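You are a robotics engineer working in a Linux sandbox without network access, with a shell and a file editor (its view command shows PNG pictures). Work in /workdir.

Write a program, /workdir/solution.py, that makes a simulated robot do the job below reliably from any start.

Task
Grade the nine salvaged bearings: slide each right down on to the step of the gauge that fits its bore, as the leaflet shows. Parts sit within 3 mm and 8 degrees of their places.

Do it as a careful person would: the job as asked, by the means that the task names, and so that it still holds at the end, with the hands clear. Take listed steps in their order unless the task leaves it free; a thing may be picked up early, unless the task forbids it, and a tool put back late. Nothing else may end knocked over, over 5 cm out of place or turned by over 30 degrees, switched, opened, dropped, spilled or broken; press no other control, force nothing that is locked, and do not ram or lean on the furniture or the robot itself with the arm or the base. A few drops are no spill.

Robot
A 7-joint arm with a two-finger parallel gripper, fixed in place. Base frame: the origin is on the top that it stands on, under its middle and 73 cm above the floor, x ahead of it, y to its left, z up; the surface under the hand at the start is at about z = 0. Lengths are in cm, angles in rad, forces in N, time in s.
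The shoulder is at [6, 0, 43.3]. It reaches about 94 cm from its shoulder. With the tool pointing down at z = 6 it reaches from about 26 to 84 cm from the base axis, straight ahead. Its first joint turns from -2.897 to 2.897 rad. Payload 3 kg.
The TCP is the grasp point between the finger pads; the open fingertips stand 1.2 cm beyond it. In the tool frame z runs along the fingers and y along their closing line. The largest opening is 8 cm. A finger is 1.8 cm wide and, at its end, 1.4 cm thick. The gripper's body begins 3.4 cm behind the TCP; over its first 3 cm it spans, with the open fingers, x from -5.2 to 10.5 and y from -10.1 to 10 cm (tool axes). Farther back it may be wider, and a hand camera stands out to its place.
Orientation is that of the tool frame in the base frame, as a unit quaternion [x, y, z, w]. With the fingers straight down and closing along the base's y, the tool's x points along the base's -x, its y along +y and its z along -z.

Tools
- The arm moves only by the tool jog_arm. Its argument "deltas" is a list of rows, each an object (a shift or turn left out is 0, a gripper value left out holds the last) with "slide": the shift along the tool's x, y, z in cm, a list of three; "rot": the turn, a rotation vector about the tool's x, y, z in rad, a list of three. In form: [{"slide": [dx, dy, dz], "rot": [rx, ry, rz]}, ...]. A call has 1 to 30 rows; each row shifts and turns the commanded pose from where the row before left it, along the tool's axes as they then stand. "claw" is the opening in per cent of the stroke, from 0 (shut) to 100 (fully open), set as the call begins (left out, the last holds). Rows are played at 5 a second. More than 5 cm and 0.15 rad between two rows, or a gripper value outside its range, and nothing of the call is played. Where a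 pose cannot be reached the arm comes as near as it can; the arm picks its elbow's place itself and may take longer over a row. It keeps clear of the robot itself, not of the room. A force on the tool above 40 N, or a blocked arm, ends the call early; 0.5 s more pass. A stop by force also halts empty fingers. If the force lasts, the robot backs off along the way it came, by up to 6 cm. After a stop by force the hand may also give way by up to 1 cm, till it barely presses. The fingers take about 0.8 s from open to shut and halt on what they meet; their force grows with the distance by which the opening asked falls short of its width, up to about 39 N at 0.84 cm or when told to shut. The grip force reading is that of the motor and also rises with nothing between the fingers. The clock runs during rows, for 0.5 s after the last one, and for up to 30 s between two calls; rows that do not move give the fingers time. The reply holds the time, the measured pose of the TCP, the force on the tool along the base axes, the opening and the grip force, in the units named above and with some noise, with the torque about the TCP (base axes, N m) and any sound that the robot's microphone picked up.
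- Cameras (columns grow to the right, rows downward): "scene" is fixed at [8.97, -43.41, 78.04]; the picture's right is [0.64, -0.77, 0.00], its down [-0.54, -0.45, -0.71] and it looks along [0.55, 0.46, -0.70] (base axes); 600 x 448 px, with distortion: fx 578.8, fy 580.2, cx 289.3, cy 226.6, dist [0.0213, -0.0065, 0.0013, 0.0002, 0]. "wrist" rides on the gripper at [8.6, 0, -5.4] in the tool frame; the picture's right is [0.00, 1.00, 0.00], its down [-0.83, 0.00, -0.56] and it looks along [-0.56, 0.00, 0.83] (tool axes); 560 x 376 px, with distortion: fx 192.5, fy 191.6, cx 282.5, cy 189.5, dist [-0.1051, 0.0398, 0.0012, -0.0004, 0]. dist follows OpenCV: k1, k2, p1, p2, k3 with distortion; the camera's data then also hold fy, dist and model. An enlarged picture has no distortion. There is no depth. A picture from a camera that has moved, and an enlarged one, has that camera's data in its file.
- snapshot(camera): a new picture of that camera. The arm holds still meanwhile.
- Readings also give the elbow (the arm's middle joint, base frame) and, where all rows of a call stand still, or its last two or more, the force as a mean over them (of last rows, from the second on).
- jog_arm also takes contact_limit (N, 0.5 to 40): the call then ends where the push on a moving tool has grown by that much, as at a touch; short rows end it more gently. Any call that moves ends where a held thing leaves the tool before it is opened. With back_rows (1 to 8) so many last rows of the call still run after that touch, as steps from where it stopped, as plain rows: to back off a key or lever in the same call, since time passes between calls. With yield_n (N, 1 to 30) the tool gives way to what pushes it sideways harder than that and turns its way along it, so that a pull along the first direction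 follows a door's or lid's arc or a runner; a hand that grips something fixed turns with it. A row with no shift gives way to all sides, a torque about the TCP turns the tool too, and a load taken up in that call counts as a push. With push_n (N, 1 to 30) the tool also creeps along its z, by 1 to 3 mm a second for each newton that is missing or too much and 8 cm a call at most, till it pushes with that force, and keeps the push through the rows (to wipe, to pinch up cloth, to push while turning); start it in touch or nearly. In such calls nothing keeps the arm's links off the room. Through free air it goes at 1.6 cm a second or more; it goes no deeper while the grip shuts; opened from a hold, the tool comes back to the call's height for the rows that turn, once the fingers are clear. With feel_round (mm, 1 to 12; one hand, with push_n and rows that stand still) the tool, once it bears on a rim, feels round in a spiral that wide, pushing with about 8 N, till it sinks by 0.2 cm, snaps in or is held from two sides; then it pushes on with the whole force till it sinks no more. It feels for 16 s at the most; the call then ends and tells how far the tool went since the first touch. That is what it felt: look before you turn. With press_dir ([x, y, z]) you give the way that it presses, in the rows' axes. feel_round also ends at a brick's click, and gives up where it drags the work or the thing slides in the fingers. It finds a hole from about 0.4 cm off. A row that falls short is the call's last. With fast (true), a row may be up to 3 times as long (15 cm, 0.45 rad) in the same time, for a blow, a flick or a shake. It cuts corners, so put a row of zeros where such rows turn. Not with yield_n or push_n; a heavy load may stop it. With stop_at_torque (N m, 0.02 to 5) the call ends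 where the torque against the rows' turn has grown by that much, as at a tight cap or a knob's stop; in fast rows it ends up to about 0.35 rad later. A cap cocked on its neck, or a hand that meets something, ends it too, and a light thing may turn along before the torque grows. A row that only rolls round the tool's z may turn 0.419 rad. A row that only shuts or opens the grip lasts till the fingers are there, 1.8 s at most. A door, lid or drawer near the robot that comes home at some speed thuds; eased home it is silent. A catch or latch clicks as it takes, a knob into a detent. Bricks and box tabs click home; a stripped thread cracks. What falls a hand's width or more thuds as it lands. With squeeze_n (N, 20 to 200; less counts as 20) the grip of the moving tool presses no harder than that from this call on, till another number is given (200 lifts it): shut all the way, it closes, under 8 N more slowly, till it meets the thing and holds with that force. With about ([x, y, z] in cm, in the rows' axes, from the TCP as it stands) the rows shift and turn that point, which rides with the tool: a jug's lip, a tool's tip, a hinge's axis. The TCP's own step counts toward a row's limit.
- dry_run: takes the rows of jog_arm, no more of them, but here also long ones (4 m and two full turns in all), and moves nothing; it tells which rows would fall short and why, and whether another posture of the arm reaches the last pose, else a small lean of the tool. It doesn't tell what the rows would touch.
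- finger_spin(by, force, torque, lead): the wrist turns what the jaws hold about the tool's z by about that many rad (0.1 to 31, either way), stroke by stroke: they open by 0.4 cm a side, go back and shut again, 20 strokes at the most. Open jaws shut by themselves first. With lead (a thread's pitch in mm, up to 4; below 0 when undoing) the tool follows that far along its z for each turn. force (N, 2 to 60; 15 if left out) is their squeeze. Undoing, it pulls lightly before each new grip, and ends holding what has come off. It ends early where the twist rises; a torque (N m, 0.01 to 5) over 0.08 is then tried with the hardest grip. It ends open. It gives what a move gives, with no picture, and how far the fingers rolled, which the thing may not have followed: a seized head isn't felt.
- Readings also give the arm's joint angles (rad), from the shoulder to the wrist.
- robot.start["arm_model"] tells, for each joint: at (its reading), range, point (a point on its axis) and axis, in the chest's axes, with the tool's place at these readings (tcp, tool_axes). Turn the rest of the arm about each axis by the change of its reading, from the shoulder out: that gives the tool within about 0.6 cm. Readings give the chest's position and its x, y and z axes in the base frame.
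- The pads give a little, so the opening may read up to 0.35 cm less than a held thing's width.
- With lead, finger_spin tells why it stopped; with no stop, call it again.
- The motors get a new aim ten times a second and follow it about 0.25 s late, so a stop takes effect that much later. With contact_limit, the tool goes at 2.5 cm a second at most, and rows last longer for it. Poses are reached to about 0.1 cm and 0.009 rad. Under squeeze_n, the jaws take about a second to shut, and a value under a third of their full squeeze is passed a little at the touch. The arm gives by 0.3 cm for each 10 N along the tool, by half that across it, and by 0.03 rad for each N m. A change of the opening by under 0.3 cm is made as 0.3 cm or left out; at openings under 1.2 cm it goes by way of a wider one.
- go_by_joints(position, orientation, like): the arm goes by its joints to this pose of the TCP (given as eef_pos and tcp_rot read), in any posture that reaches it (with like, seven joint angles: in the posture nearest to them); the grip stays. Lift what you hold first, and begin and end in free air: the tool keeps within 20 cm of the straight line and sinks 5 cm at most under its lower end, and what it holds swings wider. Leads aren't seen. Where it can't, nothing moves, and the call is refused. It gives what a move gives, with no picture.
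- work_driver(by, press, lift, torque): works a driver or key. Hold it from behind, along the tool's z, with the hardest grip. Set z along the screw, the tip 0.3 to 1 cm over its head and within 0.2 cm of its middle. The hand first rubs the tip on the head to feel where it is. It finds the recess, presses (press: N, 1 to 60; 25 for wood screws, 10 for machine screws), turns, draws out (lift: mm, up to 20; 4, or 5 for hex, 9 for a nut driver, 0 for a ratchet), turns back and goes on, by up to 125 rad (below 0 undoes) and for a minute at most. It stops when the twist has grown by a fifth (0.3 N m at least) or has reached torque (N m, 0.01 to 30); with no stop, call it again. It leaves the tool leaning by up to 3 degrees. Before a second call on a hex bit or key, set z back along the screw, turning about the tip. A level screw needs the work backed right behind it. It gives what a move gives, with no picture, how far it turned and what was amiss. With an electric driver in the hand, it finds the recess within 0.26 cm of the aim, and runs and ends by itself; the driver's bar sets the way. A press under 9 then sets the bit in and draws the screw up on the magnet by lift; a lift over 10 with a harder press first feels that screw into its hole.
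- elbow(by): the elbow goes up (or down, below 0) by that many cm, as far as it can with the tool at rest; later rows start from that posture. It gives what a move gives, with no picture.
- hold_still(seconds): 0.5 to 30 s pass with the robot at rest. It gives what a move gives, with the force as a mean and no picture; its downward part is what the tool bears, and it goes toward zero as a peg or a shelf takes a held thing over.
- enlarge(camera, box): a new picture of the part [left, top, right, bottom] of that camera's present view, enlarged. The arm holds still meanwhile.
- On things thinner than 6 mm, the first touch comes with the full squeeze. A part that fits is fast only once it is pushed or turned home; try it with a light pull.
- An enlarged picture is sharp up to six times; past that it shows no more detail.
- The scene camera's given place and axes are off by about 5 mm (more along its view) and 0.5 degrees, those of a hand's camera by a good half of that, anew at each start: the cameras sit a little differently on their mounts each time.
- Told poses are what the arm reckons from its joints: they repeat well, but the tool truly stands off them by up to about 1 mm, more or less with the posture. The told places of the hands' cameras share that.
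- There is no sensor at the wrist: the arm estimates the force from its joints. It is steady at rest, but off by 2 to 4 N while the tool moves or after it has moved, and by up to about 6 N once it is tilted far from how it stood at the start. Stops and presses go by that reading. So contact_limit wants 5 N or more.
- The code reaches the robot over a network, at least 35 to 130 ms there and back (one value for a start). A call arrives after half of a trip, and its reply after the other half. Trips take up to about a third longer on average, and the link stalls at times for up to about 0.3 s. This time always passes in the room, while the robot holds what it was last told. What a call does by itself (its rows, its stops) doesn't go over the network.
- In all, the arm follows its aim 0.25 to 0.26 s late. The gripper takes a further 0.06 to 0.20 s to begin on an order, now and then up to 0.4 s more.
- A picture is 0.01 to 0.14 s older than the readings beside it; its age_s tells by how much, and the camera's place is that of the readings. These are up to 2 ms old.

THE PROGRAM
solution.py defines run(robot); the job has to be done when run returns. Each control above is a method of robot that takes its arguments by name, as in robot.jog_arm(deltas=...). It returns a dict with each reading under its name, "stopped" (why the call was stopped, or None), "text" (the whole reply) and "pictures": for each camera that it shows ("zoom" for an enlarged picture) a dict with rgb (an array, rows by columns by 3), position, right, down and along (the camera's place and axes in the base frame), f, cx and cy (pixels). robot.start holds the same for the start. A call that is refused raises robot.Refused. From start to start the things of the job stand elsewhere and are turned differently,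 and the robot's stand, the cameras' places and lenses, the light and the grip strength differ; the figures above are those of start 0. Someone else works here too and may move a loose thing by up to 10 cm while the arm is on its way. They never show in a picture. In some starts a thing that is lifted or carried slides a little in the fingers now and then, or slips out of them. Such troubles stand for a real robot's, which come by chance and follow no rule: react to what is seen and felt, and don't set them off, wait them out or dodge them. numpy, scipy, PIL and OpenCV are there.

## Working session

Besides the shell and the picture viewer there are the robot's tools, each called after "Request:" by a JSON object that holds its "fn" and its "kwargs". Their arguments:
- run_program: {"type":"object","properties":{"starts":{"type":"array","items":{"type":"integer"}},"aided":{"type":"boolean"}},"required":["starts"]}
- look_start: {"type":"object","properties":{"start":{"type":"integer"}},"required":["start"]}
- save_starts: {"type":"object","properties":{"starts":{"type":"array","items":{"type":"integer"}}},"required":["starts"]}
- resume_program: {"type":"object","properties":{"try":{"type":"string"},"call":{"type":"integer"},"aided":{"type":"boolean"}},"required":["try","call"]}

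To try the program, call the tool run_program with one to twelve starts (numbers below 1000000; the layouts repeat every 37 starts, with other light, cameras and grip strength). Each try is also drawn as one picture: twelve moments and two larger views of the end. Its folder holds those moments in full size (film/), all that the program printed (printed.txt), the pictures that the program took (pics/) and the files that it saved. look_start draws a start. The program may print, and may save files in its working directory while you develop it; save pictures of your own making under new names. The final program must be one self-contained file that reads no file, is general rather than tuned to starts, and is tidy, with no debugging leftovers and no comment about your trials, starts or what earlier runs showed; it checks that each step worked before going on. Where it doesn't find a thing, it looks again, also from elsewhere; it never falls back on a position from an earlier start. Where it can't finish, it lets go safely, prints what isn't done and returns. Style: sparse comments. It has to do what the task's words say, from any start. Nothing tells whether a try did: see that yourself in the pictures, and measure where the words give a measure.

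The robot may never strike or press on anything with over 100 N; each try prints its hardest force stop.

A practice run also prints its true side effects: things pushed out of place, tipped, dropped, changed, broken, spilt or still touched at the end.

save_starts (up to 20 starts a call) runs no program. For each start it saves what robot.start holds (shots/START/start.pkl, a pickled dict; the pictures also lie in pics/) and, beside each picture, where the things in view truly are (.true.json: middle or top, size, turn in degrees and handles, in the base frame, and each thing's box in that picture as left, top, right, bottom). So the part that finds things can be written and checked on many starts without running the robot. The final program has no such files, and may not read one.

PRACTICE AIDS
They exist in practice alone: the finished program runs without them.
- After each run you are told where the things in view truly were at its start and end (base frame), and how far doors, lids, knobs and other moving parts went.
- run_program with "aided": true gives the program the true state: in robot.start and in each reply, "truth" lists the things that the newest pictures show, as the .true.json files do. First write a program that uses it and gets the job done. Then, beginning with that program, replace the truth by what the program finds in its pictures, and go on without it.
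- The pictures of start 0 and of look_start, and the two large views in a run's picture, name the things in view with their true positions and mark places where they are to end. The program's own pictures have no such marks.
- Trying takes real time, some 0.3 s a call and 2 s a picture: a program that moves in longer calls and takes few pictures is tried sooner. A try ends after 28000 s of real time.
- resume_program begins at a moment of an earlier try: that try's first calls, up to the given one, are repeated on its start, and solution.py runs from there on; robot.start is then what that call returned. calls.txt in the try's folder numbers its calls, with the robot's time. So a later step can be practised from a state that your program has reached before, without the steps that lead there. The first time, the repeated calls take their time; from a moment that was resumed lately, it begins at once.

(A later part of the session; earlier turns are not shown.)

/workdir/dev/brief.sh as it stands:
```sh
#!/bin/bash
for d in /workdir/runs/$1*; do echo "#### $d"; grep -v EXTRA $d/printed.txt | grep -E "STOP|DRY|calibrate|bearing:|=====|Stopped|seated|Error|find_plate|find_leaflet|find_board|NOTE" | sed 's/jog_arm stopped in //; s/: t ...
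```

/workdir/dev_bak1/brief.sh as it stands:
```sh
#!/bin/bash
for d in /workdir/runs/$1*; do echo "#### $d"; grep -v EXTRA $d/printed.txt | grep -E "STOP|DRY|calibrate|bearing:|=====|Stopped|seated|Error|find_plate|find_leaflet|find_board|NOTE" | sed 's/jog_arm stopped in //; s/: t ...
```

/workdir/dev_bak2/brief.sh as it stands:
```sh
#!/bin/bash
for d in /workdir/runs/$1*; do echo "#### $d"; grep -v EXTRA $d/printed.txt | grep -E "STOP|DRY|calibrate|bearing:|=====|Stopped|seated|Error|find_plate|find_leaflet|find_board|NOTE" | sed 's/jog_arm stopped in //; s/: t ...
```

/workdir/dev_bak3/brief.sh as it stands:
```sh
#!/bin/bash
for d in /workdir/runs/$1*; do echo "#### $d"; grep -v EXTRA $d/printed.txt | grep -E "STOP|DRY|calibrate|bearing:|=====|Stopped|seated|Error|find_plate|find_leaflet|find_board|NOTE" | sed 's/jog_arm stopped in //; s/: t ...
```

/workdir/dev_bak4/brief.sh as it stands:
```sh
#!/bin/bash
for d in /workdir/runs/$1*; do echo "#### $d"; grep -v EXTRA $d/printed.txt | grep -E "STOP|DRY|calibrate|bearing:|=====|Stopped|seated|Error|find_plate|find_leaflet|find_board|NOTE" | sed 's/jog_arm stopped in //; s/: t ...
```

```bash
cd /workdir/dev; ls; ls ../runs | tail -30; ./brief.sh 022 | grep -v "True \[" | grep -vE "find_plate|find_board|find_leaflet|calibrate" | head -150
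```

```text
base.py
brief.sh
build.sh
debug.py
fit2.py
fit3.py
fitmodel.py
kin.py
m005.npy
mont.py
p1_base.py
p2_vision.py
p3_world.py
p4_plan.py
p5_job.py
plotlay.py
probe.py
rl.py
t_coarse.py
t_leaf.py
t_leaf2.py
t_leaf3.py
t_mc.py
t_mc2.py
t_mc3.py
t_plan.py
t_radii.py
t_scores.py
t_unroll.py
t_view.py
t_wall.py
t_why.py
util.py
x_drop.py
x_drop2.py
x_entry.py
x_lost.py
x_moved.py
019_start57
019_start60
019_start61
019_start73
020_start39
020_start41
020_start43
020_start45
020_start47
020_start48
020_start49
020_start54
020_start60
020_start73
021_start35
021_start39
021_start43
021_start47
021_start54
021_start60
021_start7
021_start73
022_start50
022_start51
022_start52
022_start56
022_start58
022_start59
022_start62
022_start63
#### /workdir/runs/022_start50
large black bearing: NOTE dropped at [-8.77  2.07 13.74]
   NOTE pick large black local [-9.87  8.04  1.85] tilt 0 score 0.96
large red bearing: NOTE dropped at [ 0.    1.98 12.86]
   NOTE pick large red local [0.42 9.04 1.95] tilt 0 score 0.96
large blue bearing: NOTE dropped at [ 0.67  0.11 13.84]
   NOTE pick large blue local [-0.12  0.69  6.37] tilt 5 score 0.96
medium red bearing: NOTE dropped at [-7.61  0.34 13.97]
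   NOTE pick medium red local [-3.63 -1.07  4.63] tilt 42 score 0.87
medium blue bearing: NOTE dropped at [ 9.14  1.27 12.61]
   NOTE pick medium blue local [15.63  9.03  1.8 ] tilt 0 score 0.93
medium black bearing: NOTE dropped at [-8.61  1.1  13.43]
   NOTE pick medium black local [-9.64  7.13  1.75] tilt 0 score 0.93
small blue bearing: NOTE dropped at [ 8.22  0.17 12.75]
   NOTE pick small blue local [ 4.17 -2.9   3.34] tilt 0 score 0.91
small black bearing: NOTE dropped at [ 8.12  0.05 12.78]
small black bearing: it was not found
  [1617 149.5] grade: ======== small black False [-71.5, -164.7, -72.5]
small black bearing: it was not found
  [2144 108.7] grade: ======== small black False [-71.5, -164.7, -72.5]
Not seated: small black
#### /workdir/runs/022_start51
large black bearing: NOTE dropped at [ 0.12  1.77 12.37]
   NOTE pick large black local [-0.    0.65  4.08] tilt 9 score 0.95
large red bearing: NOTE dropped at [-7.44 -0.57 13.59]
   NOTE pick large red local [-3.62 -3.79  3.54] tilt 0 score 0.97
medium blue bearing: NOTE dropped at [ 0.04  0.34 13.01]
medium black bearing: NOTE dropped at [ 8.34  0.42 12.27]
   NOTE pick medium black local [8.35 0.35 7.64] tilt 18 score 0.90
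small blue bearing: NOTE dropped at [ 8.6   0.59 13.65]
   NOTE pick small blue local [8.62 0.69 7.86] tilt 5 score 0.96
small black bearing: NOTE dropped at [ 0.05  0.5  13.33]
   NOTE pick small black local [0.1  0.44 9.34] tilt 21 score 0.90
small red bearing: NOTE dropped at [ 8.66  0.33 13.3 ]
   NOTE pick small red local [14.42 -3.58  1.9 ] tilt 3 score 0.87
All nine bearings are seated.
#### /workdir/runs/022_start52
large red bearing: NOTE dropped at [-8.65  0.76 14.38]
   NOTE pick large red local [-8.47  0.33  6.38] tilt 0 score 0.96
large blue bearing: NOTE dropped at [ 8.5   0.07 13.65]
medium red bearing: NOTE dropped at [-0.73  0.63 12.46]
   NOTE pick medium red local [-4.8   1.66  4.7 ] tilt 42 score 0.79
    STOP row 19 [49.47, 6.94, 7.19] [0.1, 2.2, 1.3] 4.1
medium blue bearing: NOTE dropped at [ 9.19  0.9  13.93]
medium blue bearing: it was not found
  [1367 223.2] grade: ======== medium blue False [114.0, 62.6, 2.0]
medium black bearing: NOTE dropped at [-8.7   0.26 13.09]
   NOTE pick medium black local [-8.44  0.5   8.01] tilt 0 score 0.96
medium blue bearing: it was not found
  [2054 139.6] grade: ======== medium blue False [114.0, 62.6, 2.0]
small red bearing: NOTE dropped at [ 0.13  0.15 12.05]
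   NOTE pick small red local [ 2.57 -4.04  3.58] tilt 50 score 0.54
small red bearing: it has to be laid flat first
   NOTE pick small red local [ -8.06 -11.92   2.55] tilt 91 score 0.71
small red bearing: it has to be laid flat first
   NOTE pick small red local [ -7.67 -11.74   2.51] tilt 90 score 0.77
small red bearing: it has to be laid flat first
   NOTE pick small red local [ -7.55 -11.58   2.19] tilt 90 score 0.72
small red bearing: it cannot be seen in the fingers
   NOTE pick small red local [ -7.76 -10.87   2.52] tilt 90 score 0.80
small red bearing: it cannot be seen in the fingers
  [2758 215.0] grade: ======== small red False [50.3, -5.2, 2.4]
   NOTE pick small red local [ -7.62 -11.77   2.39] tilt 90 score 0.77
small red bearing: it cannot be seen in the fingers
   NOTE pick small red local [ -7.57 -12.01   2.44] tilt 90 score 0.81
small red bearing: no clear way for the arm
   NOTE pick small red local [ -6.56 -11.68   1.73] tilt 6 score 0.81
Not seated: medium blue, small black
#### /workdir/runs/022_start56
large black bearing: NOTE dropped at [ 0.71  1.35 12.23]
   NOTE pick large black local [0.19 0.64 4.18] tilt 0 score 0.90
large red bearing: NOTE dropped at [ 0.79  0.79 12.66]
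   NOTE pick large red local [-0.14  0.41  6.03] tilt 15 score 0.85
medium black bearing: NOTE dropped at [-0.3  -0.33 12.91]
   NOTE pick medium black local [-2.25 -6.86  1.75] tilt 0 score 0.81
small blue bearing: NOTE dropped at [-8.15  0.63 12.25]
   NOTE pick small blue local [-3.8   2.1   3.36] tilt 0 score 0.84
    STOP row 17 [43.94, 6.8, 9.06] [-0.9, 1.4, 1.5] 3.06
small black bearing: NOTE dropped at [ 8.55  0.37 12.2 ]
   NOTE pick small black local [8.43 0.55 7.95] tilt 0 score 0.79
small black bearing: it is not where it was seen
   NOTE pick small black local [8.45 0.53 7.95] tilt 0 score 0.80
small black bearing: it is not where it was seen
   NOTE pick small black local [8.42 0.54 7.9 ] tilt 0 score 0.79
small black bearing: it is not where it was seen
   NOTE pick small black local [8.44 0.55 7.93] tilt 0 score 0.78
small black bearing: it is not where it was seen
   NOTE pick small black local [8.47 0.51 7.95] tilt 0 score 0.79
small black bearing: it is not where it was seen
  [1380 131.5] grade: ======== small black False [61.5, 7.0, 8.0]
    STOP row 13 [61.47, 6.95, 10.08] [-1.6, -0.8, 2.0] 2.28
    STOP row 12 [61.51, 6.98, 10.08] [0.4, 0.3, 0.6] 2.28
    STOP row 11 [61.45, 6.99, 10.12] [4.3, -1.7, 3.2] 2.28
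small red bearing: its post is not where it was seen
    STOP row 12 [61.53, 6.99, 10.11] [1.7, -1.0, 2.1] 2.28
    STOP row 11 [61.49, 6.99, 10.11] [2.2, -0.1, 1.7] 2.28
    STOP row 13 [61.51, 6.99, 10.09] [1.0, -0.8, 2.4] 2.28
small red bearing: its post is not where it was seen
    STOP row 19 [52.93, -5.11, 2.9] [0.9, -1.0, 2.0] 2.28
small red bearing: NOTE dropped at [-0.01  0.52 12.07]
   NOTE pick small red local [-0.01  0.56  9.68] tilt 4 score 0.81
    STOP row 13 [61.45, 6.98, 9.92] [1.5, -0.8, 0.4] 2.28
    STOP row 10 [61.49, 6.99, 9.91] [-1.8, -1.0, 3.7] 2.28
    STOP row 13 [61.43, 6.96, 9.92] [1.7, -1.5, 1.9] 2.28
    STOP row 8 [61.48, 6.96, 10.34] [0.0, 1.2, 1.7] 2.28
    STOP row 12 [61.47, 7.0, 9.91] [0.3, -0.5, 0.3] 2.28
    STOP row 11 [61.46, 6.95, 9.92] [1.0, -0.4, 1.3] 2.28
small red bearing: it does not go on to its step
   NOTE pick small red local [ -4.04 -11.55   1.6 ] tilt 0 score 0.92
    STOP row 13 [61.46, 6.96, 10.03] [2.0, -0.6, 1.8] 2.28
    STOP row 13 [61.49, 6.94, 10.03] [1.2, -2.8, 1.9] 2.28
    STOP row 13 [61.46, 6.93, 10.05] [5.4, -0.4, 0.7] 2.28
    STOP row 13 [61.5, 6.93, 10.03] [0.1, 0.3, -1.4] 2.28
    STOP row 12 [61.44, 6.96, 10.08] [3.5, -3.5, 3.3] 2.28
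small red bearing: its post is not where it was seen
   NOTE pick small red local [  0.04 -11.38   1.6 ] tilt 0 score 0.93
small red bearing: its post is not where it was seen
  [2546 158.2] grade: ======== small red False [52.9, -5.0, 1.6]
   NOTE pick small black local [8.46 0.45 8.14] tilt 0 score 0.74
small black bearing: it is not where it was seen
   NOTE pick small black local [8.51 0.63 7.94] tilt 0 score 0.80
small black bearing: it is not where it was seen
   NOTE pick small black local [8.53 0.61 7.96] tilt 0 score 0.78
small black bearing: it is not where it was seen
   NOTE pick small black local [8.48 0.6  7.95] tilt 0 score 0.79
small black bearing: it is not where it was seen
   NOTE pick small black local [8.54 0.61 7.97] tilt 0 score 0.79
small black bearing: it is not where it was seen
   NOTE pick small black local [8.49 0.6  7.95] tilt 0 score 0.78
small black bearing: it is not where it was seen
  [2921 124.4] grade: ======== small black False [61.4, 7.0, 8.0]
   NOTE pick small red local [  0.03 -11.49   1.71] tilt 6 score 0.55
small red bearing: its post is not where it was seen
    STOP row 19 [52.79, -5.07, 2.85] [2.2, -1.2, 3.1] 2.28
   NOTE pick small red local [ -0.06 -11.55   1.6 ] tilt 0 score 0.96
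    STOP row 12 [61.49, 6.96, 10.06] [-0.6, -1.6, 1.9] 2.28
    STOP row 12 [61.48, 6.97, 10.07] [1.9, -2.7, 2.9] 2.28
    STOP row 13 [61.47, 6.97, 10.09] [3.8, -2.1, -0.3] 2.28
    STOP row 9 [61.53, 6.96, 10.47] [1.7, -1.5, -2.0] 2.28
    STOP row 11 [61.47, 6.98, 10.07] [0.2, -2.1, 1.8] 2.28
    STOP row 12 [61.47, 6.95, 10.08] [0.4, -1.1, 1.4] 2.28
small red bearing: it does not go on to its step
   NOTE pick small red local [ -4.2  -11.49   1.6 ] tilt 0 score 0.94
    STOP row 10 [61.49, 6.98, 10.09] [1.2, -2.9, 3.2] 2.24
    STOP row 12 [61.49, 6.99, 10.09] [-1.8, -1.3, 0.5] 2.24
    STOP row 12 [61.48, 6.98, 10.08] [2.3, -1.5, 2.7] 2.24
    STOP row 11 [61.51, 6.98, 10.1] [1.0, -2.7, 2.3] 2.24
    STOP row 13 [61.5, 7.0, 10.08] [0.4, -1.8, 0.4] 2.24
    STOP row 12 [61.51, 6.97, 10.1] [1.2, -2.7, 1.7] 2.24
small red bearing: it does not go on to its step
```

```bash
cd /workdir/dev; cat p5_job.py
```

```text
class Job:
    def __init__(self, robot):
        self.robot, self.arm, self.world = robot, Arm(robot), World()
        self.planner = Planner(self.arm, self.world)
        self.lens = Picture(robot.start['pictures']['wrist'])
        self.mount = np.zeros(6)
        self.offset = self.camera_offset(self.lens.data)
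        self.held = None
        self.way_out = []

    def camera_offset(self, data):
        return data['position'] - self.arm.pose.position - self.arm.pose.axes @ CAMERA.position

    def picture(self, data):
        self.offset += 0.25 * (self.camera_offset(data) - self.offset)
        return Picture(data, self.mount, self.offset)

    def snapshot(self):
        return self.picture(self.robot.snapshot(camera='wrist')['pictures']['wrist'])

    def zoom(self, target, radius):
        ray = (target - self.arm.pose.position - self.arm.pose.axes @ CAMERA.position) @ self.arm.pose.axes @ CAMERA.axes
        point = self.lens.position + self.lens.axes @ (ray - self.mount[:3])
        size = self.lens.size
        half = size * np.clip(radius * self.lens.scale(point) / size[1], 1 / 12, 1 / 2)
        middle = np.clip(self.lens.project(point), half, size - half)
        box = [int(round(v)) for v in np.r_[middle - half, middle + half]]
        return self.picture(self.robot.enlarge(camera='wrist', box=box)['pictures']['zoom'])

    def points(self):
        return hand_points(self.arm.width, self.held)

    def move(self, poses, step=4.0, **options):
        """Move the tool; True if it arrived. Raises Retry if the bearing has left the fingers."""
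        arrived = self.arm.move(poses, step, **options)
        if self.held is not None and (not arrived or self.arm.width < 2 * self.held.kind.outer - 0.3):
            self.arm.grip(0)
            if self.arm.width < 0.5:
                self.world.last_seen[self.held.kind] = self.arm.pose.position * [1, 1, 0]
                self.held = None
                raise Retry('it slipped out of the fingers')
        return arrived

    def go(self, plans, opening=None):
        """Travel to the first pose of the best plan that the arm can carry out."""
        points = self.points() if opening is None else np.r_[self.points(), hand_points(opening)]
        options = {} if opening is None else {'claw': claw_for(opening)}
        for plan in islice(plans, 25):
            for straight in True, False:
                route = self.planner.route(plan.joints, points, straight)
                if route and self.arm.can_follow(route + plan.poses):
                    self.follow(route, **options)
                    self.arm.raise_elbow(plan.joints)
                    return plan
        raise Retry('no clear way for the arm')

    def follow(self, route, **options):
        if not self.move(route, **options):
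            near = np.linalg.norm(route[-1].position - self.arm.pose.position) < 2
            if not (near and self.move(route[-1:], 1.0, contact_limit=TOUCH)):
                raise Retry('the arm did not get there')

    def look_at(self, target, direction, distance):
        self.go(self.planner.views(target, unit(direction), distance, self.points()))

    def rise(self, height):
        self.move([shifted(self.arm.aim, max(height - self.arm.aim.position[2], 0) * UP)])

    def find_gauge(self):
        """Place the gauge, the leaflet and the board, and calibrate the camera on the posts."""
        guesses = [find_plate(Picture(data)) for data in self.robot.start['pictures'].values()]
        places = [gauge * [1, 1, 0] for gauge, score in sorted(guesses, key=lambda guess: -guess[1]) if score > 0.35]
        if self.world.gauge is not None:
            places.insert(0, self.world.gauge * [1, 1, 0])
        around = [(55 * out, UP - 0.6 * out, 48) for out in spokes(10)[[0, 1, -1, 2, -2]]]
        for view in [(place, UP, 42) for place in places] + around:
            try:
                self.look_at(*view)
                overview = self.snapshot()
                gauge, score = find_plate(overview)
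                if score > 0.45:
                    self.world.gauge = self.oriented(gauge)
                    return self.measure_table(overview)
            except Retry:
                continue
        raise Retry('the gauge was not found')

    def oriented(self, gauge):
        """The plate's pose or its half turn, whichever has the posts in their order."""
        turned = gauge + [0, 0, np.pi]
        picture = self.zoom(placed(gauge, [0, 0, 7]), 11)
        scores = [sum(locate_post(picture, post, self.world.load(post), placed(pose, POST_PLACES[post]), 1.0, 0.3)[1]
                      for post in (0, 2)) for pose in (gauge, turned)]
        return gauge if scores[0] > scores[1] else turned

    def measure_table(self, overview):
        world = self.world
        pictures = [overview]
        for side in world.gauge, world.gauge + [0, 0, np.pi]:
            self.look_at(placed(side, [0, 22, 12]), turn(side[2] * UP) @ [0, -0.7, 1], 38)
            pictures.append(self.snapshot())
            leaflet, score = find_leaflet(pictures, side)
            if score > 0.4:
                world.leaflet = leaflet
                break
        else:
            raise Retry('the leaflet was not found')
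        self.calibrate_camera()
        for picture in pictures:
            picture.remount(self.mount)
        world.leaflet = find_leaflet(pictures, side)[0]
        world.board = find_board(pictures, world.gauge)[0]

    def calibrate_camera(self):
        sightings = []
        for side, distance in CALIBRATION_VIEWS:
            feet = self.world.feet()
            try:
                self.look_at(feet[1] + 7.5 * UP, turn((self.world.gauge[2] + side) * UP) @ [0.45, 0, 1], distance)
            except Retry:
                continue
            for post in 0, 2:
                picture = self.zoom(feet[post] + 7.5 * UP, 3.6)
                foot, score = locate_post(picture, post, self.world.load(post), feet[post], 1.2, 0.6)
                if score > 0.5:
                    sightings.append((picture, post, foot))
            while all(sum(seen == post for _, seen, _ in sightings) >= 3 for post in (0, 2)):
                mount, gauge, misfit = calibrate(sightings, self.world.gauge)
                if misfit.max() < 0.07:
                    self.mount, self.world.gauge = mount, gauge
                    return
                del sightings[misfit.argmax()]
        raise Retry('the posts could not be measured')

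    def note_rings(self, picture):
        """Update the loose bearings from a picture, and return those that it shows."""
        world, seen = self.world, {}
        for ring in find_rings(picture, [kind for kind in KINDS if kind not in world.seated], world.doubt):
            if ring.kind in seen or world.explains(picture, ring) or any(look_alike(picture, ring, other) for other in seen.values()):
                continue
            if ring.score > SURE or np.linalg.norm(ring.top - world.loose.get(ring.kind, ring).top) < 1.5:
                seen[ring.kind] = world.loose[ring.kind] = world.settled(ring)
            if ring.score > SURE:
                world.last_seen[ring.kind] = ring.top * [1, 1, 0]
        return seen

    def scan(self, spot, direction=UP):
        try:
            self.look_at(spot + 2 * UP, direction, 27)
        except Retry:
            return
        known = set(self.world.loose)
        for kind, ring in self.note_rings(self.zoom(spot + 2 * UP, 12)).items():
            if ring.score < SURE and kind not in known:
                self.world.loose.pop(kind)
                self.note_rings(self.zoom(ring.top, kind.outer + 2))

    def survey(self):
        for spot in placed(self.world.board, [[-24, 8, 0], [-24, -8, 0], [23, -8, 0], [23, 8, 0]]):
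            self.scan(spot)

    def find(self, kind):
        """Look for the bearing where it was last seen, then ever farther off, from above and from the side."""
        world = self.world
        last = world.last_seen.get(kind, world.gauge * [1, 1, 0])
        spots = placed(world.board, grid(span(48, 16), span(32, 16), [0]))
        spots = [spot for spot in spots if np.linalg.norm(spot) < 98 and world.to_tall(spot + 8 * UP) > -3]
        spots = [last] + sorted(spots, key=lambda spot: np.linalg.norm(spot - last))
        slants = [UP + 0.8 * out for out in spokes(3)]
        views = [(spot, UP) for spot in spots[:7]] + [(spot, slant) for slant in slants for spot in spots[:1]]
        views += [(spot, UP) for spot in spots[7:]] + [(spot, slant) for slant in slants[:2] for spot in spots[1:16]]
        for view in views:
            if kind in world.loose:
                return
            self.scan(*view)
        if kind not in world.loose:
            raise Lost('it was not found')

    def sight(self, ring):
        return self.note_rings(self.zoom(ring.top, ring.kind.outer + 3.5)).get(ring.kind)

    def approach(self, kind):
        """Bring the open fingers to a standoff from the bearing, and return the plan for the grasp."""
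        inspected = False
        for _ in range(5):
            expected = self.world.loose[kind]
            plan = self.go(self.planner.grasps(expected), opening_for(kind))
            ring = self.sight(expected)
            if ring is None and inspected:
                return plan
            if ring is None:
                # The gauge may hide it from the standoff.
                self.look_at(expected.top, self.world.open_side(expected), 18)
                inspected = self.sight(expected) is not None
                if not inspected:
                    raise Retry('it is not where it was seen')
                continue
            poses = adjusted_grasp(plan, expected, ring)
            close = np.linalg.norm(ring.top - expected.top) < 1.0 and angle(ring.normal, expected.normal) < 0.15
            if close and self.planner.grasp_cost(ring, plan.option, poses) < np.inf:
                return plan._replace(poses=poses)
        raise Retry('its place is unclear')

    def pick(self, kind):
        try:
            plan = self.approach(kind)
        finally:
            ring = self.world.loose.pop(kind)
        (standoff, knee, goal), opening = plan.poses, opening_for(kind, plan.option[3])
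        self.planner.failed_grasps.append(goal)
        self.way_out = [standoff]
        if not self.move([standoff, knee], 1.0, contact_limit=TOUCH, claw=claw_for(opening)):
            raise Retry('the hand touched something on its way in')
        self.way_out = [knee, standoff]
        self.move([goal], 0.3, contact_limit=TOUCH)
        if np.linalg.norm(self.arm.pose.position - goal.position) > 0.25:
            raise Retry('the fingers touched something')
        self.arm.grip(0)
        held = ring_in_tool(ring, self.arm.pose)
        skew = abs(held.normal[1])
        if not -0.35 < self.arm.width - 2 * kind.outer < 0.15 + skew * kind.width:
            self.arm.grip(opening)
            raise Retry('the fingers did not close on it')
        self.planner.failed_grasps.pop()
        self.held = held._replace(top=held.top - middle_of(held) * [0, 1, 0])
        self.withdraw()
        if skew > 0.07:
            raise Retry('it has to be laid flat first')

    def withdraw(self):
        poses, self.way_out = self.way_out, []
        for pose in poses:
            self.move([pose], 1.5)

    def measure_held(self):
        """Measure how the bearing sits in the fingers."""
        kind = self.held.kind
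        guess = ring_in_base(self.held, self.arm.pose)
        picture = self.zoom(guess.top, kind.outer + 1.0)

        def doubt(ring):
            inside = ring_in_tool(ring, picture.tool())
            middle = middle_of(inside)
            return max(abs(middle[1]), np.linalg.norm(middle) - 2.2, abs(inside.normal[1]))

        rings = find_rings(picture, [kind], doubt)
        if not rings:
            raise Retry('it cannot be seen in the fingers')
        self.held = ring_in_tool(rings[0], picture.tool())

    def measure_post(self, kind):
        """The seat's place as the camera sees it from here."""
        foot = self.world.feet()[kind.post]
        first = max(kind.step - 1, 1)
        picture = self.zoom(foot + STEP_TOPS[kind.post, first:].mean() * UP, STEP_RADII[kind.post, first] + 1.3)
        found, score = locate_post(picture, kind.post, kind.step - 1, foot, 0.6, 0.05)
        if score < 0.45:
            raise Moved('its post is not where it was seen')
        return self.world.seat(kind).top + (found - foot) * [1, 1, 0]

    def slide_on(self, kind):
        step_top, tip = STEP_TOPS[kind.post, [kind.step, 3]]
        for nudge in NUDGES:
            self.measure_held()
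            plan = self.go(self.planner.seatings(self.held))
            # Under load the hand gives way along its fingers, which shifts a leaning hand sideways.
            fingers = plan.poses[-1].axes[:, 2]
            seat = self.measure_post(kind) + turn(plan.option[0] * UP) @ nudge - 0.13 * fingers[2] * fingers * [1, 1, 0]
            standoff, hover, goal = placing_poses(self.held, seat, tip, plan.option)
            self.move([shifted(hover, 1.3 * UP), hover], 1.5)
            before = self.held
            self.measure_held()
            if np.linalg.norm(self.held.top - before.top) > 0.4 or angle(self.held.normal, before.normal) > 0.1:
                self.move([shifted(hover, 2 * UP)], 1.5)
                continue
            standoff, hover, goal = placing_poses(self.held, seat, tip, plan.option)
            self.way_out = [shifted(hover, 1.3 * UP)]
            entry = shifted(goal, (step_top + 0.3 + kind.width - seat[2] - plan.option[1]) * UP)
            if self.move([hover, hover, entry], 0.5, contact_limit=TOUCH):
                if self.move([shifted(goal, -0.05 * UP)], 0.12, contact_limit=TOUCH):
                    return self.let_go()
                self.measure_held()
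                ring = ring_in_base(self.held, self.arm.pose)
                if ring.top[2] - kind.width < step_top - 0.7:
                    return self.let_go()
            self.withdraw()
        raise Retry('it does not go on to its step')

    def let_go(self):
        self.arm.grip(opening_for(self.held.kind))
        self.held = None
        self.withdraw()

    def check_seated(self, kind):
        seat = self.world.seat(kind)
        self.world.last_seen[kind] = seat.top * [1, 1, 0]
        for side in None, -1.2, 0.6, 2.6:
            if side is not None:
                self.look_at(seat.top, turn((self.world.gauge[2] + side) * UP) @ [0.35, 0, 1], 19)
            picture = self.zoom(seat.top, kind.outer + 1.5)
            for ring in [fit_ring(picture, seat, (5, 3, 2))] + find_rings(picture, [kind], self.world.doubt):
                if ring.score > 0.5 and self.world.is_seated(ring):
                    return self.world.seated.append(kind)
        raise Retry('it is not down on its step')

    def put_down(self):
        """Lay the held bearing on a free spot of the board: flat, or else rim first."""
        world, kind = self.world, self.held.kind
        spots = placed(world.board, grid(span(24, 4), span(10, 5), [BOARD[2]]))
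        free = np.minimum(world.to_parts(spots + UP, kind.outer), world.to_tall(spots + 8 * UP) - 8)
        order = np.argsort(np.linalg.norm(spots - self.arm.pose.position, axis=1) + np.abs(np.linalg.norm(spots, axis=1) - 50)
                           - 15 * np.minimum(free, 3))
        for normal, spot in product((self.held.normal, grasped(kind, np.pi / 4).normal), spots[order[free[order] > 1]][:5]):
            with suppress(Retry):
                plan = self.go(self.planner.placings(stand_in(self.held, normal), spot + kind.width * UP, 5))
                self.way_out = plan.poses[1:2]
                self.move(plan.poses[1:], 0.5, contact_limit=TOUCH)
                world.last_seen[kind] = spot * [1, 1, 0]
                self.let_go()
            if self.held is None:
                return

    def recover(self):
        """Get clear, and empty the hand."""
        with suppress(Retry):
            self.withdraw()
            if self.held is not None:
                self.put_down()
            if self.held is not None:
                self.way_out = [self.arm.aim]
                self.move([shifted(self.arm.aim, -self.arm.aim.position * UP)], 0.5, contact_limit=TOUCH)
                self.world.last_seen[self.held.kind] = self.arm.pose.position * [1, 1, 0]
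                self.let_go()

    def grade(self, kind):
        for _ in range(6):
            try:
                self.find(kind)
                if self.world.is_seated(self.world.loose[kind]):
                    del self.world.loose[kind]
                else:
                    self.pick(kind)
                    self.slide_on(kind)
                return self.check_seated(kind)
            except Retry as reason:
                print(f'{kind.name} bearing: {reason}')
                self.recover()
                if isinstance(reason, Lost):
                    return
                if isinstance(reason, Moved):
                    self.find_gauge()

    def run(self):
        self.rise(38)
        self.find_gauge()
        self.survey()
        for step in 1, 2, 3:
            for kind in 2 * [kind for kind in KINDS if kind.step == step]:
                if self.world.load(kind.post) == step - 1:
                    self.grade(kind)


def run(robot):
    job = Job(robot)
    try:
        job.run()
    except (Retry, robot.Refused) as reason:
        print(f'Stopped: {reason}')
        job.recover()
    job.rise(22)
    missing = [kind.name for kind in KINDS if kind not in job.world.seated]
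    print('Not seated: ' + ', '.join(missing) if missing else 'All nine bearings are seated.')
```

```bash
cd /workdir/dev; cat p1_base.py p3_world.py
```

```text
"""Grade nine bearings on the stepped gauge: large ones first, then medium, then small."""
import heapq
from collections import namedtuple
from contextlib import suppress
from functools import cache, partial
from itertools import islice, product

import cv2
import numpy as np
from scipy.optimize import least_squares
from scipy.spatial.transform import Rotation

Kind = namedtuple('Kind', 'name colour post step bore outer width')
Ring = namedtuple('Ring', 'kind top normal score')
Pose = namedtuple('Pose', 'position axes')
Plan = namedtuple('Plan', 'cost option joints poses')

# In the leaflet's order; bore and outer are radii (cm).
KINDS = [
    Kind('large black', 'black', 0, 1, 1.50, 2.75, 1.3),
    Kind('large red', 'red', 1, 1, 1.25, 2.60, 1.5),
    Kind('large blue', 'blue', 2, 1, 1.10, 2.50, 1.4),
    Kind('medium red', 'red', 0, 2, 1.00, 2.10, 1.2),
    Kind('medium blue', 'blue', 1, 2, 0.85, 2.00, 1.2),
    Kind('medium black', 'black', 2, 2, 0.75, 1.75, 1.1),
    Kind('small blue', 'blue', 0, 3, 0.60, 1.60, 1.0),
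    Kind('small black', 'black', 1, 3, 0.50, 1.50, 0.9),
    Kind('small red', 'red', 2, 3, 0.40, 1.20, 0.8),
]
BOARD = np.array([30.5, 14.5, 1.2])  # half length, half width, top
PLATE = np.array([12.5, 5.0, 2.8])
POST_PLACES = np.array([[-8.5, 0.5, 0], [0, 0.5, 0], [8.5, 0.5, 0]])
# For each post: the collar, then its three steps.
STEP_TOPS = np.array([[3.6, 5.6, 7.5, 9.2], [3.6, 5.8, 7.7, 9.3], [3.6, 5.7, 7.5, 9.0]])
STEP_RADII = np.array([[1.8, 1.5, 1.0, 0.6], [1.55, 1.25, 0.85, 0.5], [1.4, 1.1, 0.75, 0.4]]) - 0.018
CHAMFER = 0.12
LEAFLET_FACE = np.array([[-21, -9.65, 0], [21, -9.65, 0], [21, 5.4, 26.5], [-21, 5.4, 26.5]])

UP = np.array([0.0, 0.0, 1.0])
TOOL_DOWN = np.diag([-1.0, 1.0, -1.0])
# The wrist camera in the tool frame; the columns are its right, down and along.
CAMERA = Pose(np.array([8.62, 0, -5.4]), np.array([[0, -0.8269, -0.5623], [1, 0, 0], [0, -0.5623, 0.8269]]))

TOUCH = 10  # N
# Side to look at the gauge from (rad), and distance.
CALIBRATION_VIEWS = [(-1.57, 30), (-1.57, 16), (1.57, 16), (2.3, 23), (-0.9, 21), (1.0, 26), (-2.3, 19)]
# Offsets from the post's axis for the successive attempts to enter a step.
NUDGES = 0.08 * np.array([[0, 0, 0], [0, 0, 0], [-1, 0, 0], [1, 0, 0], [0, 1, 0], [0, -1, 0]])
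SURE = 0.7  # score of a bearing that is seen well


class Retry(Exception):
    """A step did not work; look again and start it over."""


class Lost(Retry):
    """A bearing is nowhere to be seen."""


class Moved(Retry):
    """The gauge is not where it was measured."""


def unit(v):
    return v / np.maximum(np.linalg.norm(v, axis=-1, keepdims=True), 1e-9)


def turn(vector):
    return Rotation.from_rotvec(vector).as_matrix()


def rotvec(matrix):
    return Rotation.from_matrix(matrix).as_rotvec()


def angle(a, b):
    return np.arccos(np.clip((unit(a) * unit(b)).sum(-1), -1, 1))


def tip_to(normal):
    """The smallest rotation that takes the z axis to the normal."""
    half = unit(normal + UP + [1e-7, 0, 0])
    return (2 * half[..., None] * half[..., None, :] - np.eye(3)) * [-1, -1, 1]


def hand_axes(heading, pitch):
    """Tool axes: pointing down, leant by pitch so that the camera rises, then turned about the vertical."""
    return turn(np.multiply.outer(heading, UP)) @ turn(np.multiply.outer(pitch, [0, 1, 0])) @ TOOL_DOWN


def heading_of(axes):
    return np.arctan2(-axes[..., 0, 1], axes[..., 1, 1])


def shifted(pose, shift):
    return Pose(pose.position + shift, pose.axes)


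def middle_of(ring):
    return ring.top - ring.kind.width / 2 * ring.normal


def ring_in_base(ring, tool):
    return ring._replace(top=tool.position + tool.axes @ ring.top, normal=tool.axes @ ring.normal)


def ring_in_tool(ring, tool):
    return ring._replace(top=(ring.top - tool.position) @ tool.axes, normal=ring.normal @ tool.axes)


def placed(pose, points):
    """Points of a thing that stands at pose = (x, y, yaw), in the base frame."""
    return np.asarray(points, float) @ turn(pose[2] * UP).T + [pose[0], pose[1], 0]


def local(pose, points):
    return (points - [pose[0], pose[1], 0]) @ turn(pose[2] * UP)


def spokes(count):
    a = np.linspace(0, 2 * np.pi, count, endpoint=False)
    return np.stack([np.cos(a), np.sin(a), 0 * a], 1)


def grid(*axes):
    return np.stack(np.meshgrid(*axes, indexing='ij'), -1).reshape(-1, len(axes))


def span(half, step):
    n = int(round(half / step))
    return np.arange(-n, n + 1) * step


def box_distance(points, low, high):
    gap = np.maximum(low - points, points - high)
    return np.linalg.norm(np.maximum(gap, 0), axis=-1) + np.minimum(gap.max(-1), 0)


def disc_distance(points, top, normal, radius, depth):
    offset = points - top
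    height = offset @ normal
    out = np.sqrt(np.maximum((offset * offset).sum(-1) - height ** 2, 0)) - radius
    over = np.abs(height + depth / 2) - depth / 2
    return np.hypot(np.maximum(out, 0), np.maximum(over, 0)) + np.minimum(np.maximum(out, over), 0)


def box_points(low, high, spacing, padding):
    """Rows of (x, y, z, padding) all over a box."""
    points = grid(*[np.linspace(a, b, int(np.ceil((b - a) / spacing)) + 1) for a, b in zip(low, high)])
    points = points[(np.isclose(points, low) | np.isclose(points, high)).any(1)]
    return np.c_[points, np.full(len(points), padding)]


# Corners, point spacing and padding of the gripper's body, the plug on its back and the camera.
HAND_BOXES = [
    ([-1.7, -10.2, -3.4], [1.7, 10.2, -3.4], 1.03, 0.1),
    ([-2.1, -10.2, -6.5], [2.1, 10.2, -4.6], 2.1, 0.25),
    ([-2.6, -10.2, -11.0], [2.6, 10.2, -8.5], 2.7, 0.5),
    ([-5.2, -2.0, -8.2], [-3.0, 2.0, -4.6], 2.0, 0.4),
    ([7.8, -1.3, -8.3], [11.0, 1.3, -4.9], 1.8, 0.3),
]
HAND_BODY = np.concatenate([
    *[box_points(*box) for box in HAND_BOXES],
    [[x, 0, -10.5 + 0.35 * x, 1.5] for x in (3, 5, 7)],
    [[0, y, -13, 2.5] for y in (-7, 8)],
    [[0, 0, z, 4.8] for z in (-14, -17, -20, -23)],
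])


def hand_points(opening, held=None):
    side = opening / 2
    finger = np.concatenate([box_points([-0.9, side, -0.6], [0.9, side + 1.4, 1.2], 0.7, 0),
                             box_points([-1.05, side, -3.4], [1.05, side + 2.6, -1.2], 1.2, 0.1)])
    parts = [HAND_BODY, finger, finger * [1, -1, 1, 1]]
    if held is not None:
        disc = grid(span(1, 0.25), span(1, 0.25), [0]) * held.kind.outer
        disc = disc[np.linalg.norm(disc, axis=1) <= held.kind.outer] @ tip_to(held.normal).T
        parts.append(np.c_[disc + held.top - held.kind.width * held.normal, np.full(len(disc), 0.1)])
    return np.concatenate(parts)


def underside(ring):
    out = spokes(24) @ tip_to(ring.normal).T
    radii = np.linspace(ring.kind.bore + 0.1, ring.kind.outer - 0.03, 3)
    return ring.top - ring.kind.width * ring.normal + np.concatenate([r * out for r in radii])


class World:
    """What is known to stand on the table, as signed distances."""

    def __init__(self):
        self.gauge = self.board = self.leaflet = None
        self.loose, self.last_seen, self.seated = {}, {}, []

    def feet(self):
        return placed(self.gauge, POST_PLACES)

    def load(self, post):
        return sum(kind.post == post for kind in self.seated)

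    def seat(self, kind):
        return Ring(kind, self.feet()[kind.post] + (STEP_TOPS[kind.post, kind.step - 1] + kind.width) * UP, UP, 1)

    def is_seated(self, ring):
        return np.linalg.norm(ring.top - self.seat(ring.kind).top) < 0.22 and angle(ring.normal, UP) < 0.1

    def to_ground(self, points):
        if self.board is None:
            return points[..., 2]
        return np.minimum(points[..., 2], box_distance(local(self.board, points), -BOARD, BOARD))

    def to_parts(self, points, padding=0.0, skip=None):
        """Distance to the gauge and the bearings, less the padding, up to 3 cm."""
        distance = np.full(points.shape[:-1], 3.0)
        low = points[..., 2] - padding < STEP_TOPS.max() + 3
        if self.gauge is None or not low.any():
            return distance
        points, padding = points[low], np.broadcast_to(padding, low.shape)[low]
        discs = [(foot + top * UP, UP, radius, top) for foot, tops, radii in zip(self.feet(), STEP_TOPS, STEP_RADII)
                 for top, radius in zip(tops, radii)]
        discs += [(ring.top, ring.normal, ring.kind.outer, ring.kind.width)
                  for ring in [*self.loose.values(), *map(self.seat, self.seated)] if ring.kind != skip]
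        nearest = box_distance(local(self.gauge, points), -PLATE, PLATE)
        reach = 3 + padding.max()
        bounds = points.min(0) - reach, points.max(0) + reach
        for disc, away in zip(discs, box_distance(np.array([disc[0] for disc in discs]), *bounds)):
            if away < disc[2] + 1.5:
                nearest = np.minimum(nearest, disc_distance(points, *disc))
        distance[low] = np.minimum(nearest - padding, 3)
        return distance

    def to_leaflet(self, points):
        if self.leaflet is None:
            return points[..., 2] - LEAFLET_FACE[2, 2]
        points = local(self.leaflet, points)
        low, high = LEAFLET_FACE[0], LEAFLET_FACE[2]
        front = (points - low) @ unit(np.cross([1, 0, 0], high - low))
        return np.maximum(front, box_distance(points, low, np.array([high[0], -low[1], high[2]])))

    @staticmethod
    def to_stand(points):
        plate = box_distance(points, np.array([-19, -13, 7]), np.array([15, 21.5, 10]))
        column = np.hypot(points[..., 0] - 6, points[..., 1]) - 8.4
        return np.minimum(plate, np.maximum(column, points[..., 2] - 52))

    def to_back(self, points):
        """Distance to the unmapped space behind the leaflet, where the wall is."""
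        if self.leaflet is None:
            return np.inf
        back = local(self.gauge, self.leaflet * [1, 1, 0])[1]
        return abs(back) + 14 - np.sign(back) * local(self.gauge, points)[..., 1]

    def to_tall(self, points):
        leaflet = self.to_leaflet(points) - np.clip(0.15 * points[..., 2], 0.3, 1.0)
        return np.minimum(np.minimum(leaflet, self.to_back(points)), self.to_stand(points) - 0.5)

    def to_tips(self, poses):
        """Distance from the gripper's body to the posts' thin ends, which could pass between its points."""
        if self.gauge is None:
            return np.inf
        radii = np.tile(STEP_RADII[:, 3], 6)
        centres = np.concatenate([self.feet() + np.outer(STEP_TOPS[:, 3] - STEP_RADII[:, 3] - down, UP) for down in 0.4 * np.arange(6)])
        centres = (centres - poses.position[:, None]) @ poses.axes
        return np.min([box_distance(centres, low, high) - radii for low, high, *_ in HAND_BOXES], axis=(0, 2)) - 0.2

    def room(self, points, padding, skip=None):
        """The least room that each row of points has to the ground, and to everything else."""
        rest = np.minimum(self.to_parts(points, padding, skip), self.to_tall(points) - padding)
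        return (self.to_ground(points) - padding).min(-1), rest.min(-1)

    def explains(self, picture, ring):
        """Whether this sighting is only a drawing on the leaflet or a bearing that is already seated."""
        return (self.to_leaflet(np.linspace(picture.position, ring.top, 30)).min() < 0.3
                or any(look_alike(picture, ring, self.seat(kind)) for kind in self.seated))

    def open_side(self, ring):
        """The direction from which the ring's face is seen best."""
        sides = unit(UP + np.concatenate([slant * spokes(12) for slant in (0.2, 0.6, 1.0)]))
        face = face_edges(ring.kind, ring.top, ring.normal, 8)[0]
        rays = face[:, None, None] + np.linspace(0.5, 10, 20)[:, None, None] * sides
        covered = (self.to_parts(rays, skip=ring.kind) < 0).any(1).mean(0)
        return sides[np.argmin(3 * covered + angle(sides, ring.normal + UP))]

    def doubt(self, ring):
        """How far the ring is from resting on something, be it another bearing that it hides."""
        points = underside(ring)
        gap = np.minimum(self.to_ground(points), self.to_parts(points, skip=ring.kind)).min()
        return min(abs(gap), abs(gap - 1.2) + 0.2)

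    def settled(self, ring):
        """The ring, levelled if it nearly is, and set on the ground if it nearly touches it."""
        if angle(ring.normal, UP) < 0.05:
            ring = ring._replace(normal=UP)
        gap = self.to_ground(underside(ring)).min()
        return ring._replace(top=ring.top - gap * ring.normal) if gap < 0.2 else ring


def claw_for(opening):
    return min(100.0, float(12.5 * opening))


class Arm:
    def __init__(self, robot):
        self.robot = robot
        model, chest = robot.start['arm_model'], np.array(robot.start['chest position'])
        self.zero = np.array(model['at'])
        self.pivots, self.hinges = np.array(model['point']) + chest, unit(np.array(model['axis']))
        self.home = Pose(np.array(model['tcp']) + chest, turn(rotvec(np.array(model['tool_axes']).T)))
        # Near its limits the arm swings its elbow out.
        self.limits = np.array(model['range']).T + np.array([[0.1, 0.1, 0.1, 0.5, 0.1, 0.15, 0.12], [-0.11] * 7])
        self.aim = None
        self.read(robot.start)

    def read(self, reply):
        """Take in a reply. Rows start from the commanded pose, which is tracked here as the aim."""
        self.pose = Pose(np.array(reply['eef_pos'], float), Rotation.from_quat(reply['tcp_rot']).as_matrix())
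        self.joints, self.width = np.array(reply['joint angles'], float), reply['width']
        if self.aim is None or reply['stopped']:
            self.aim = self.pose
        miss, twist = self.pose.position - self.aim.position, rotvec(self.pose.axes @ self.aim.axes.T)
        gain = 0.4 if np.linalg.norm(miss) < 0.11 and np.linalg.norm(twist) < 0.014 else 1.0
        self.aim = Pose(self.aim.position + gain * miss, turn(gain * twist) @ self.aim.axes)
        return not reply['stopped'] and np.linalg.norm(miss) < 0.5 and np.linalg.norm(twist) < 0.05

    def forward(self, joints):
        """Tool poses, joint pivots and joint axes for rows of joint angles."""
        axes, shift = np.tile(np.eye(3), (len(joints), 1, 1)), 0
        pivots, hinges = [], []
        for j in range(7):
            pivots.append(axes @ self.pivots[j] + shift)
            hinges.append(axes @ self.hinges[j])
            axes = axes @ turn(np.outer(joints[:, j] - self.zero[j], self.hinges[j]))
            shift = pivots[-1] - axes @ self.pivots[j]
        return Pose(axes @ self.home.position + shift, axes @ self.home.axes), np.stack(pivots, 1), np.stack(hinges, 1)

    def solve(self, goals, seeds=None):
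        """Joint angles with the elbow up for rows of poses, and how strained they are (infinite if out of reach)."""
        if seeds is None:
            wrist = goals.position - 20 * goals.axes[:, :, 2]
            azimuth = np.arctan2(wrist[:, 1], wrist[:, 0] - self.pivots[0, 0])
            seeds = np.tile([0, 0.4, 0, 1.9, 0, 0.9, 0], (len(azimuth), 1))
            seeds[:, 0], seeds[:, 6] = azimuth, (azimuth - heading_of(goals.axes) + 3.93) % (2 * np.pi) - 3.93
        joints = np.clip(seeds, *self.limits)
        for pull in [2.0] * 10 + [0.5] * 5 + [0.0] * 10:
            tool, pivots, hinges = self.forward(joints)
            error = np.c_[goals.position - tool.position, 20 * rotvec(goals.axes @ tool.axes.transpose(0, 2, 1))]
            effect = np.concatenate([np.cross(hinges, tool.position[:, None] - pivots), 20 * hinges], 2)
            ease = pull * np.array([0, 0, 4, 0, 1, 0, 0])
            step = np.linalg.solve(effect @ effect.transpose(0, 2, 1) + np.diag(ease + 0.5),
                                   effect @ error[..., None] - (ease * joints)[..., None])[..., 0]
            joints = np.clip(joints + step / np.maximum(1, np.abs(step).max(1, keepdims=True) / 0.4), *self.limits)
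        spare = np.minimum(joints - self.limits[0], self.limits[1] - joints)
        strain = (3 * np.maximum(0.3 - spare, 0).sum(1) + 2 * np.maximum(0.35 - joints[:, 5], 0)
                  + 0.4 * np.abs(joints[:, 4]) + np.abs(joints[:, 2]))
        return joints, np.where(np.linalg.norm(error, axis=1) < 0.05, strain, np.inf)

    def rows(self, poses, step=4.0, twist=0.13):
        rows, start = [], self.aim
        for pose in poses:
            shift, spin = pose.position - start.position, rotvec(start.axes.T @ pose.axes)
            count = int(np.ceil(max(np.linalg.norm(shift) / step, np.linalg.norm(spin) / twist, 1)))
            rows += [{'slide': (shift @ start.axes @ turn(spin * i / count) / count).tolist(), 'rot': (spin / count).tolist()}
                     for i in range(count)]
            start = pose
        return rows

    def can_follow(self, poses):
        poses = poses[::-(len(poses) // 30 + 1)][::-1]
        try:
            return 'would fall short' not in self.robot.dry_run(deltas=self.rows(poses, np.inf, np.inf))
        except self.robot.Refused:
            return False

    def move(self, poses, step=4.0, **options):
        """Go through the poses on straight lines; False if stopped or short of them."""
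        rows = self.rows(poses, step)
        for first in range(0, len(rows), 30):
            for row in rows[first:first + 30]:
                self.aim = Pose(self.aim.position + self.aim.axes @ row['slide'], self.aim.axes @ turn(row['rot']))
            if not self.read(self.robot.jog_arm(deltas=rows[first:first + 30], **options)):
                return False
        return True

    def raise_elbow(self, joints):
        """Bring the elbow back up if it has drifted away from where this posture has it."""
        planned, actual = self.forward(np.array([joints, self.joints]))[1][:, 3]
        if np.linalg.norm(planned - actual) > 7 and planned[2] > actual[2] + 0.5:
            with suppress(self.robot.Refused):
                self.read(self.robot.elbow(by=float(planned[2] - actual[2])))

    def grip(self, opening):
        self.read(self.robot.jog_arm(deltas=[{'slide': [0, 0, 0]}] * 6, claw=claw_for(opening)))
```

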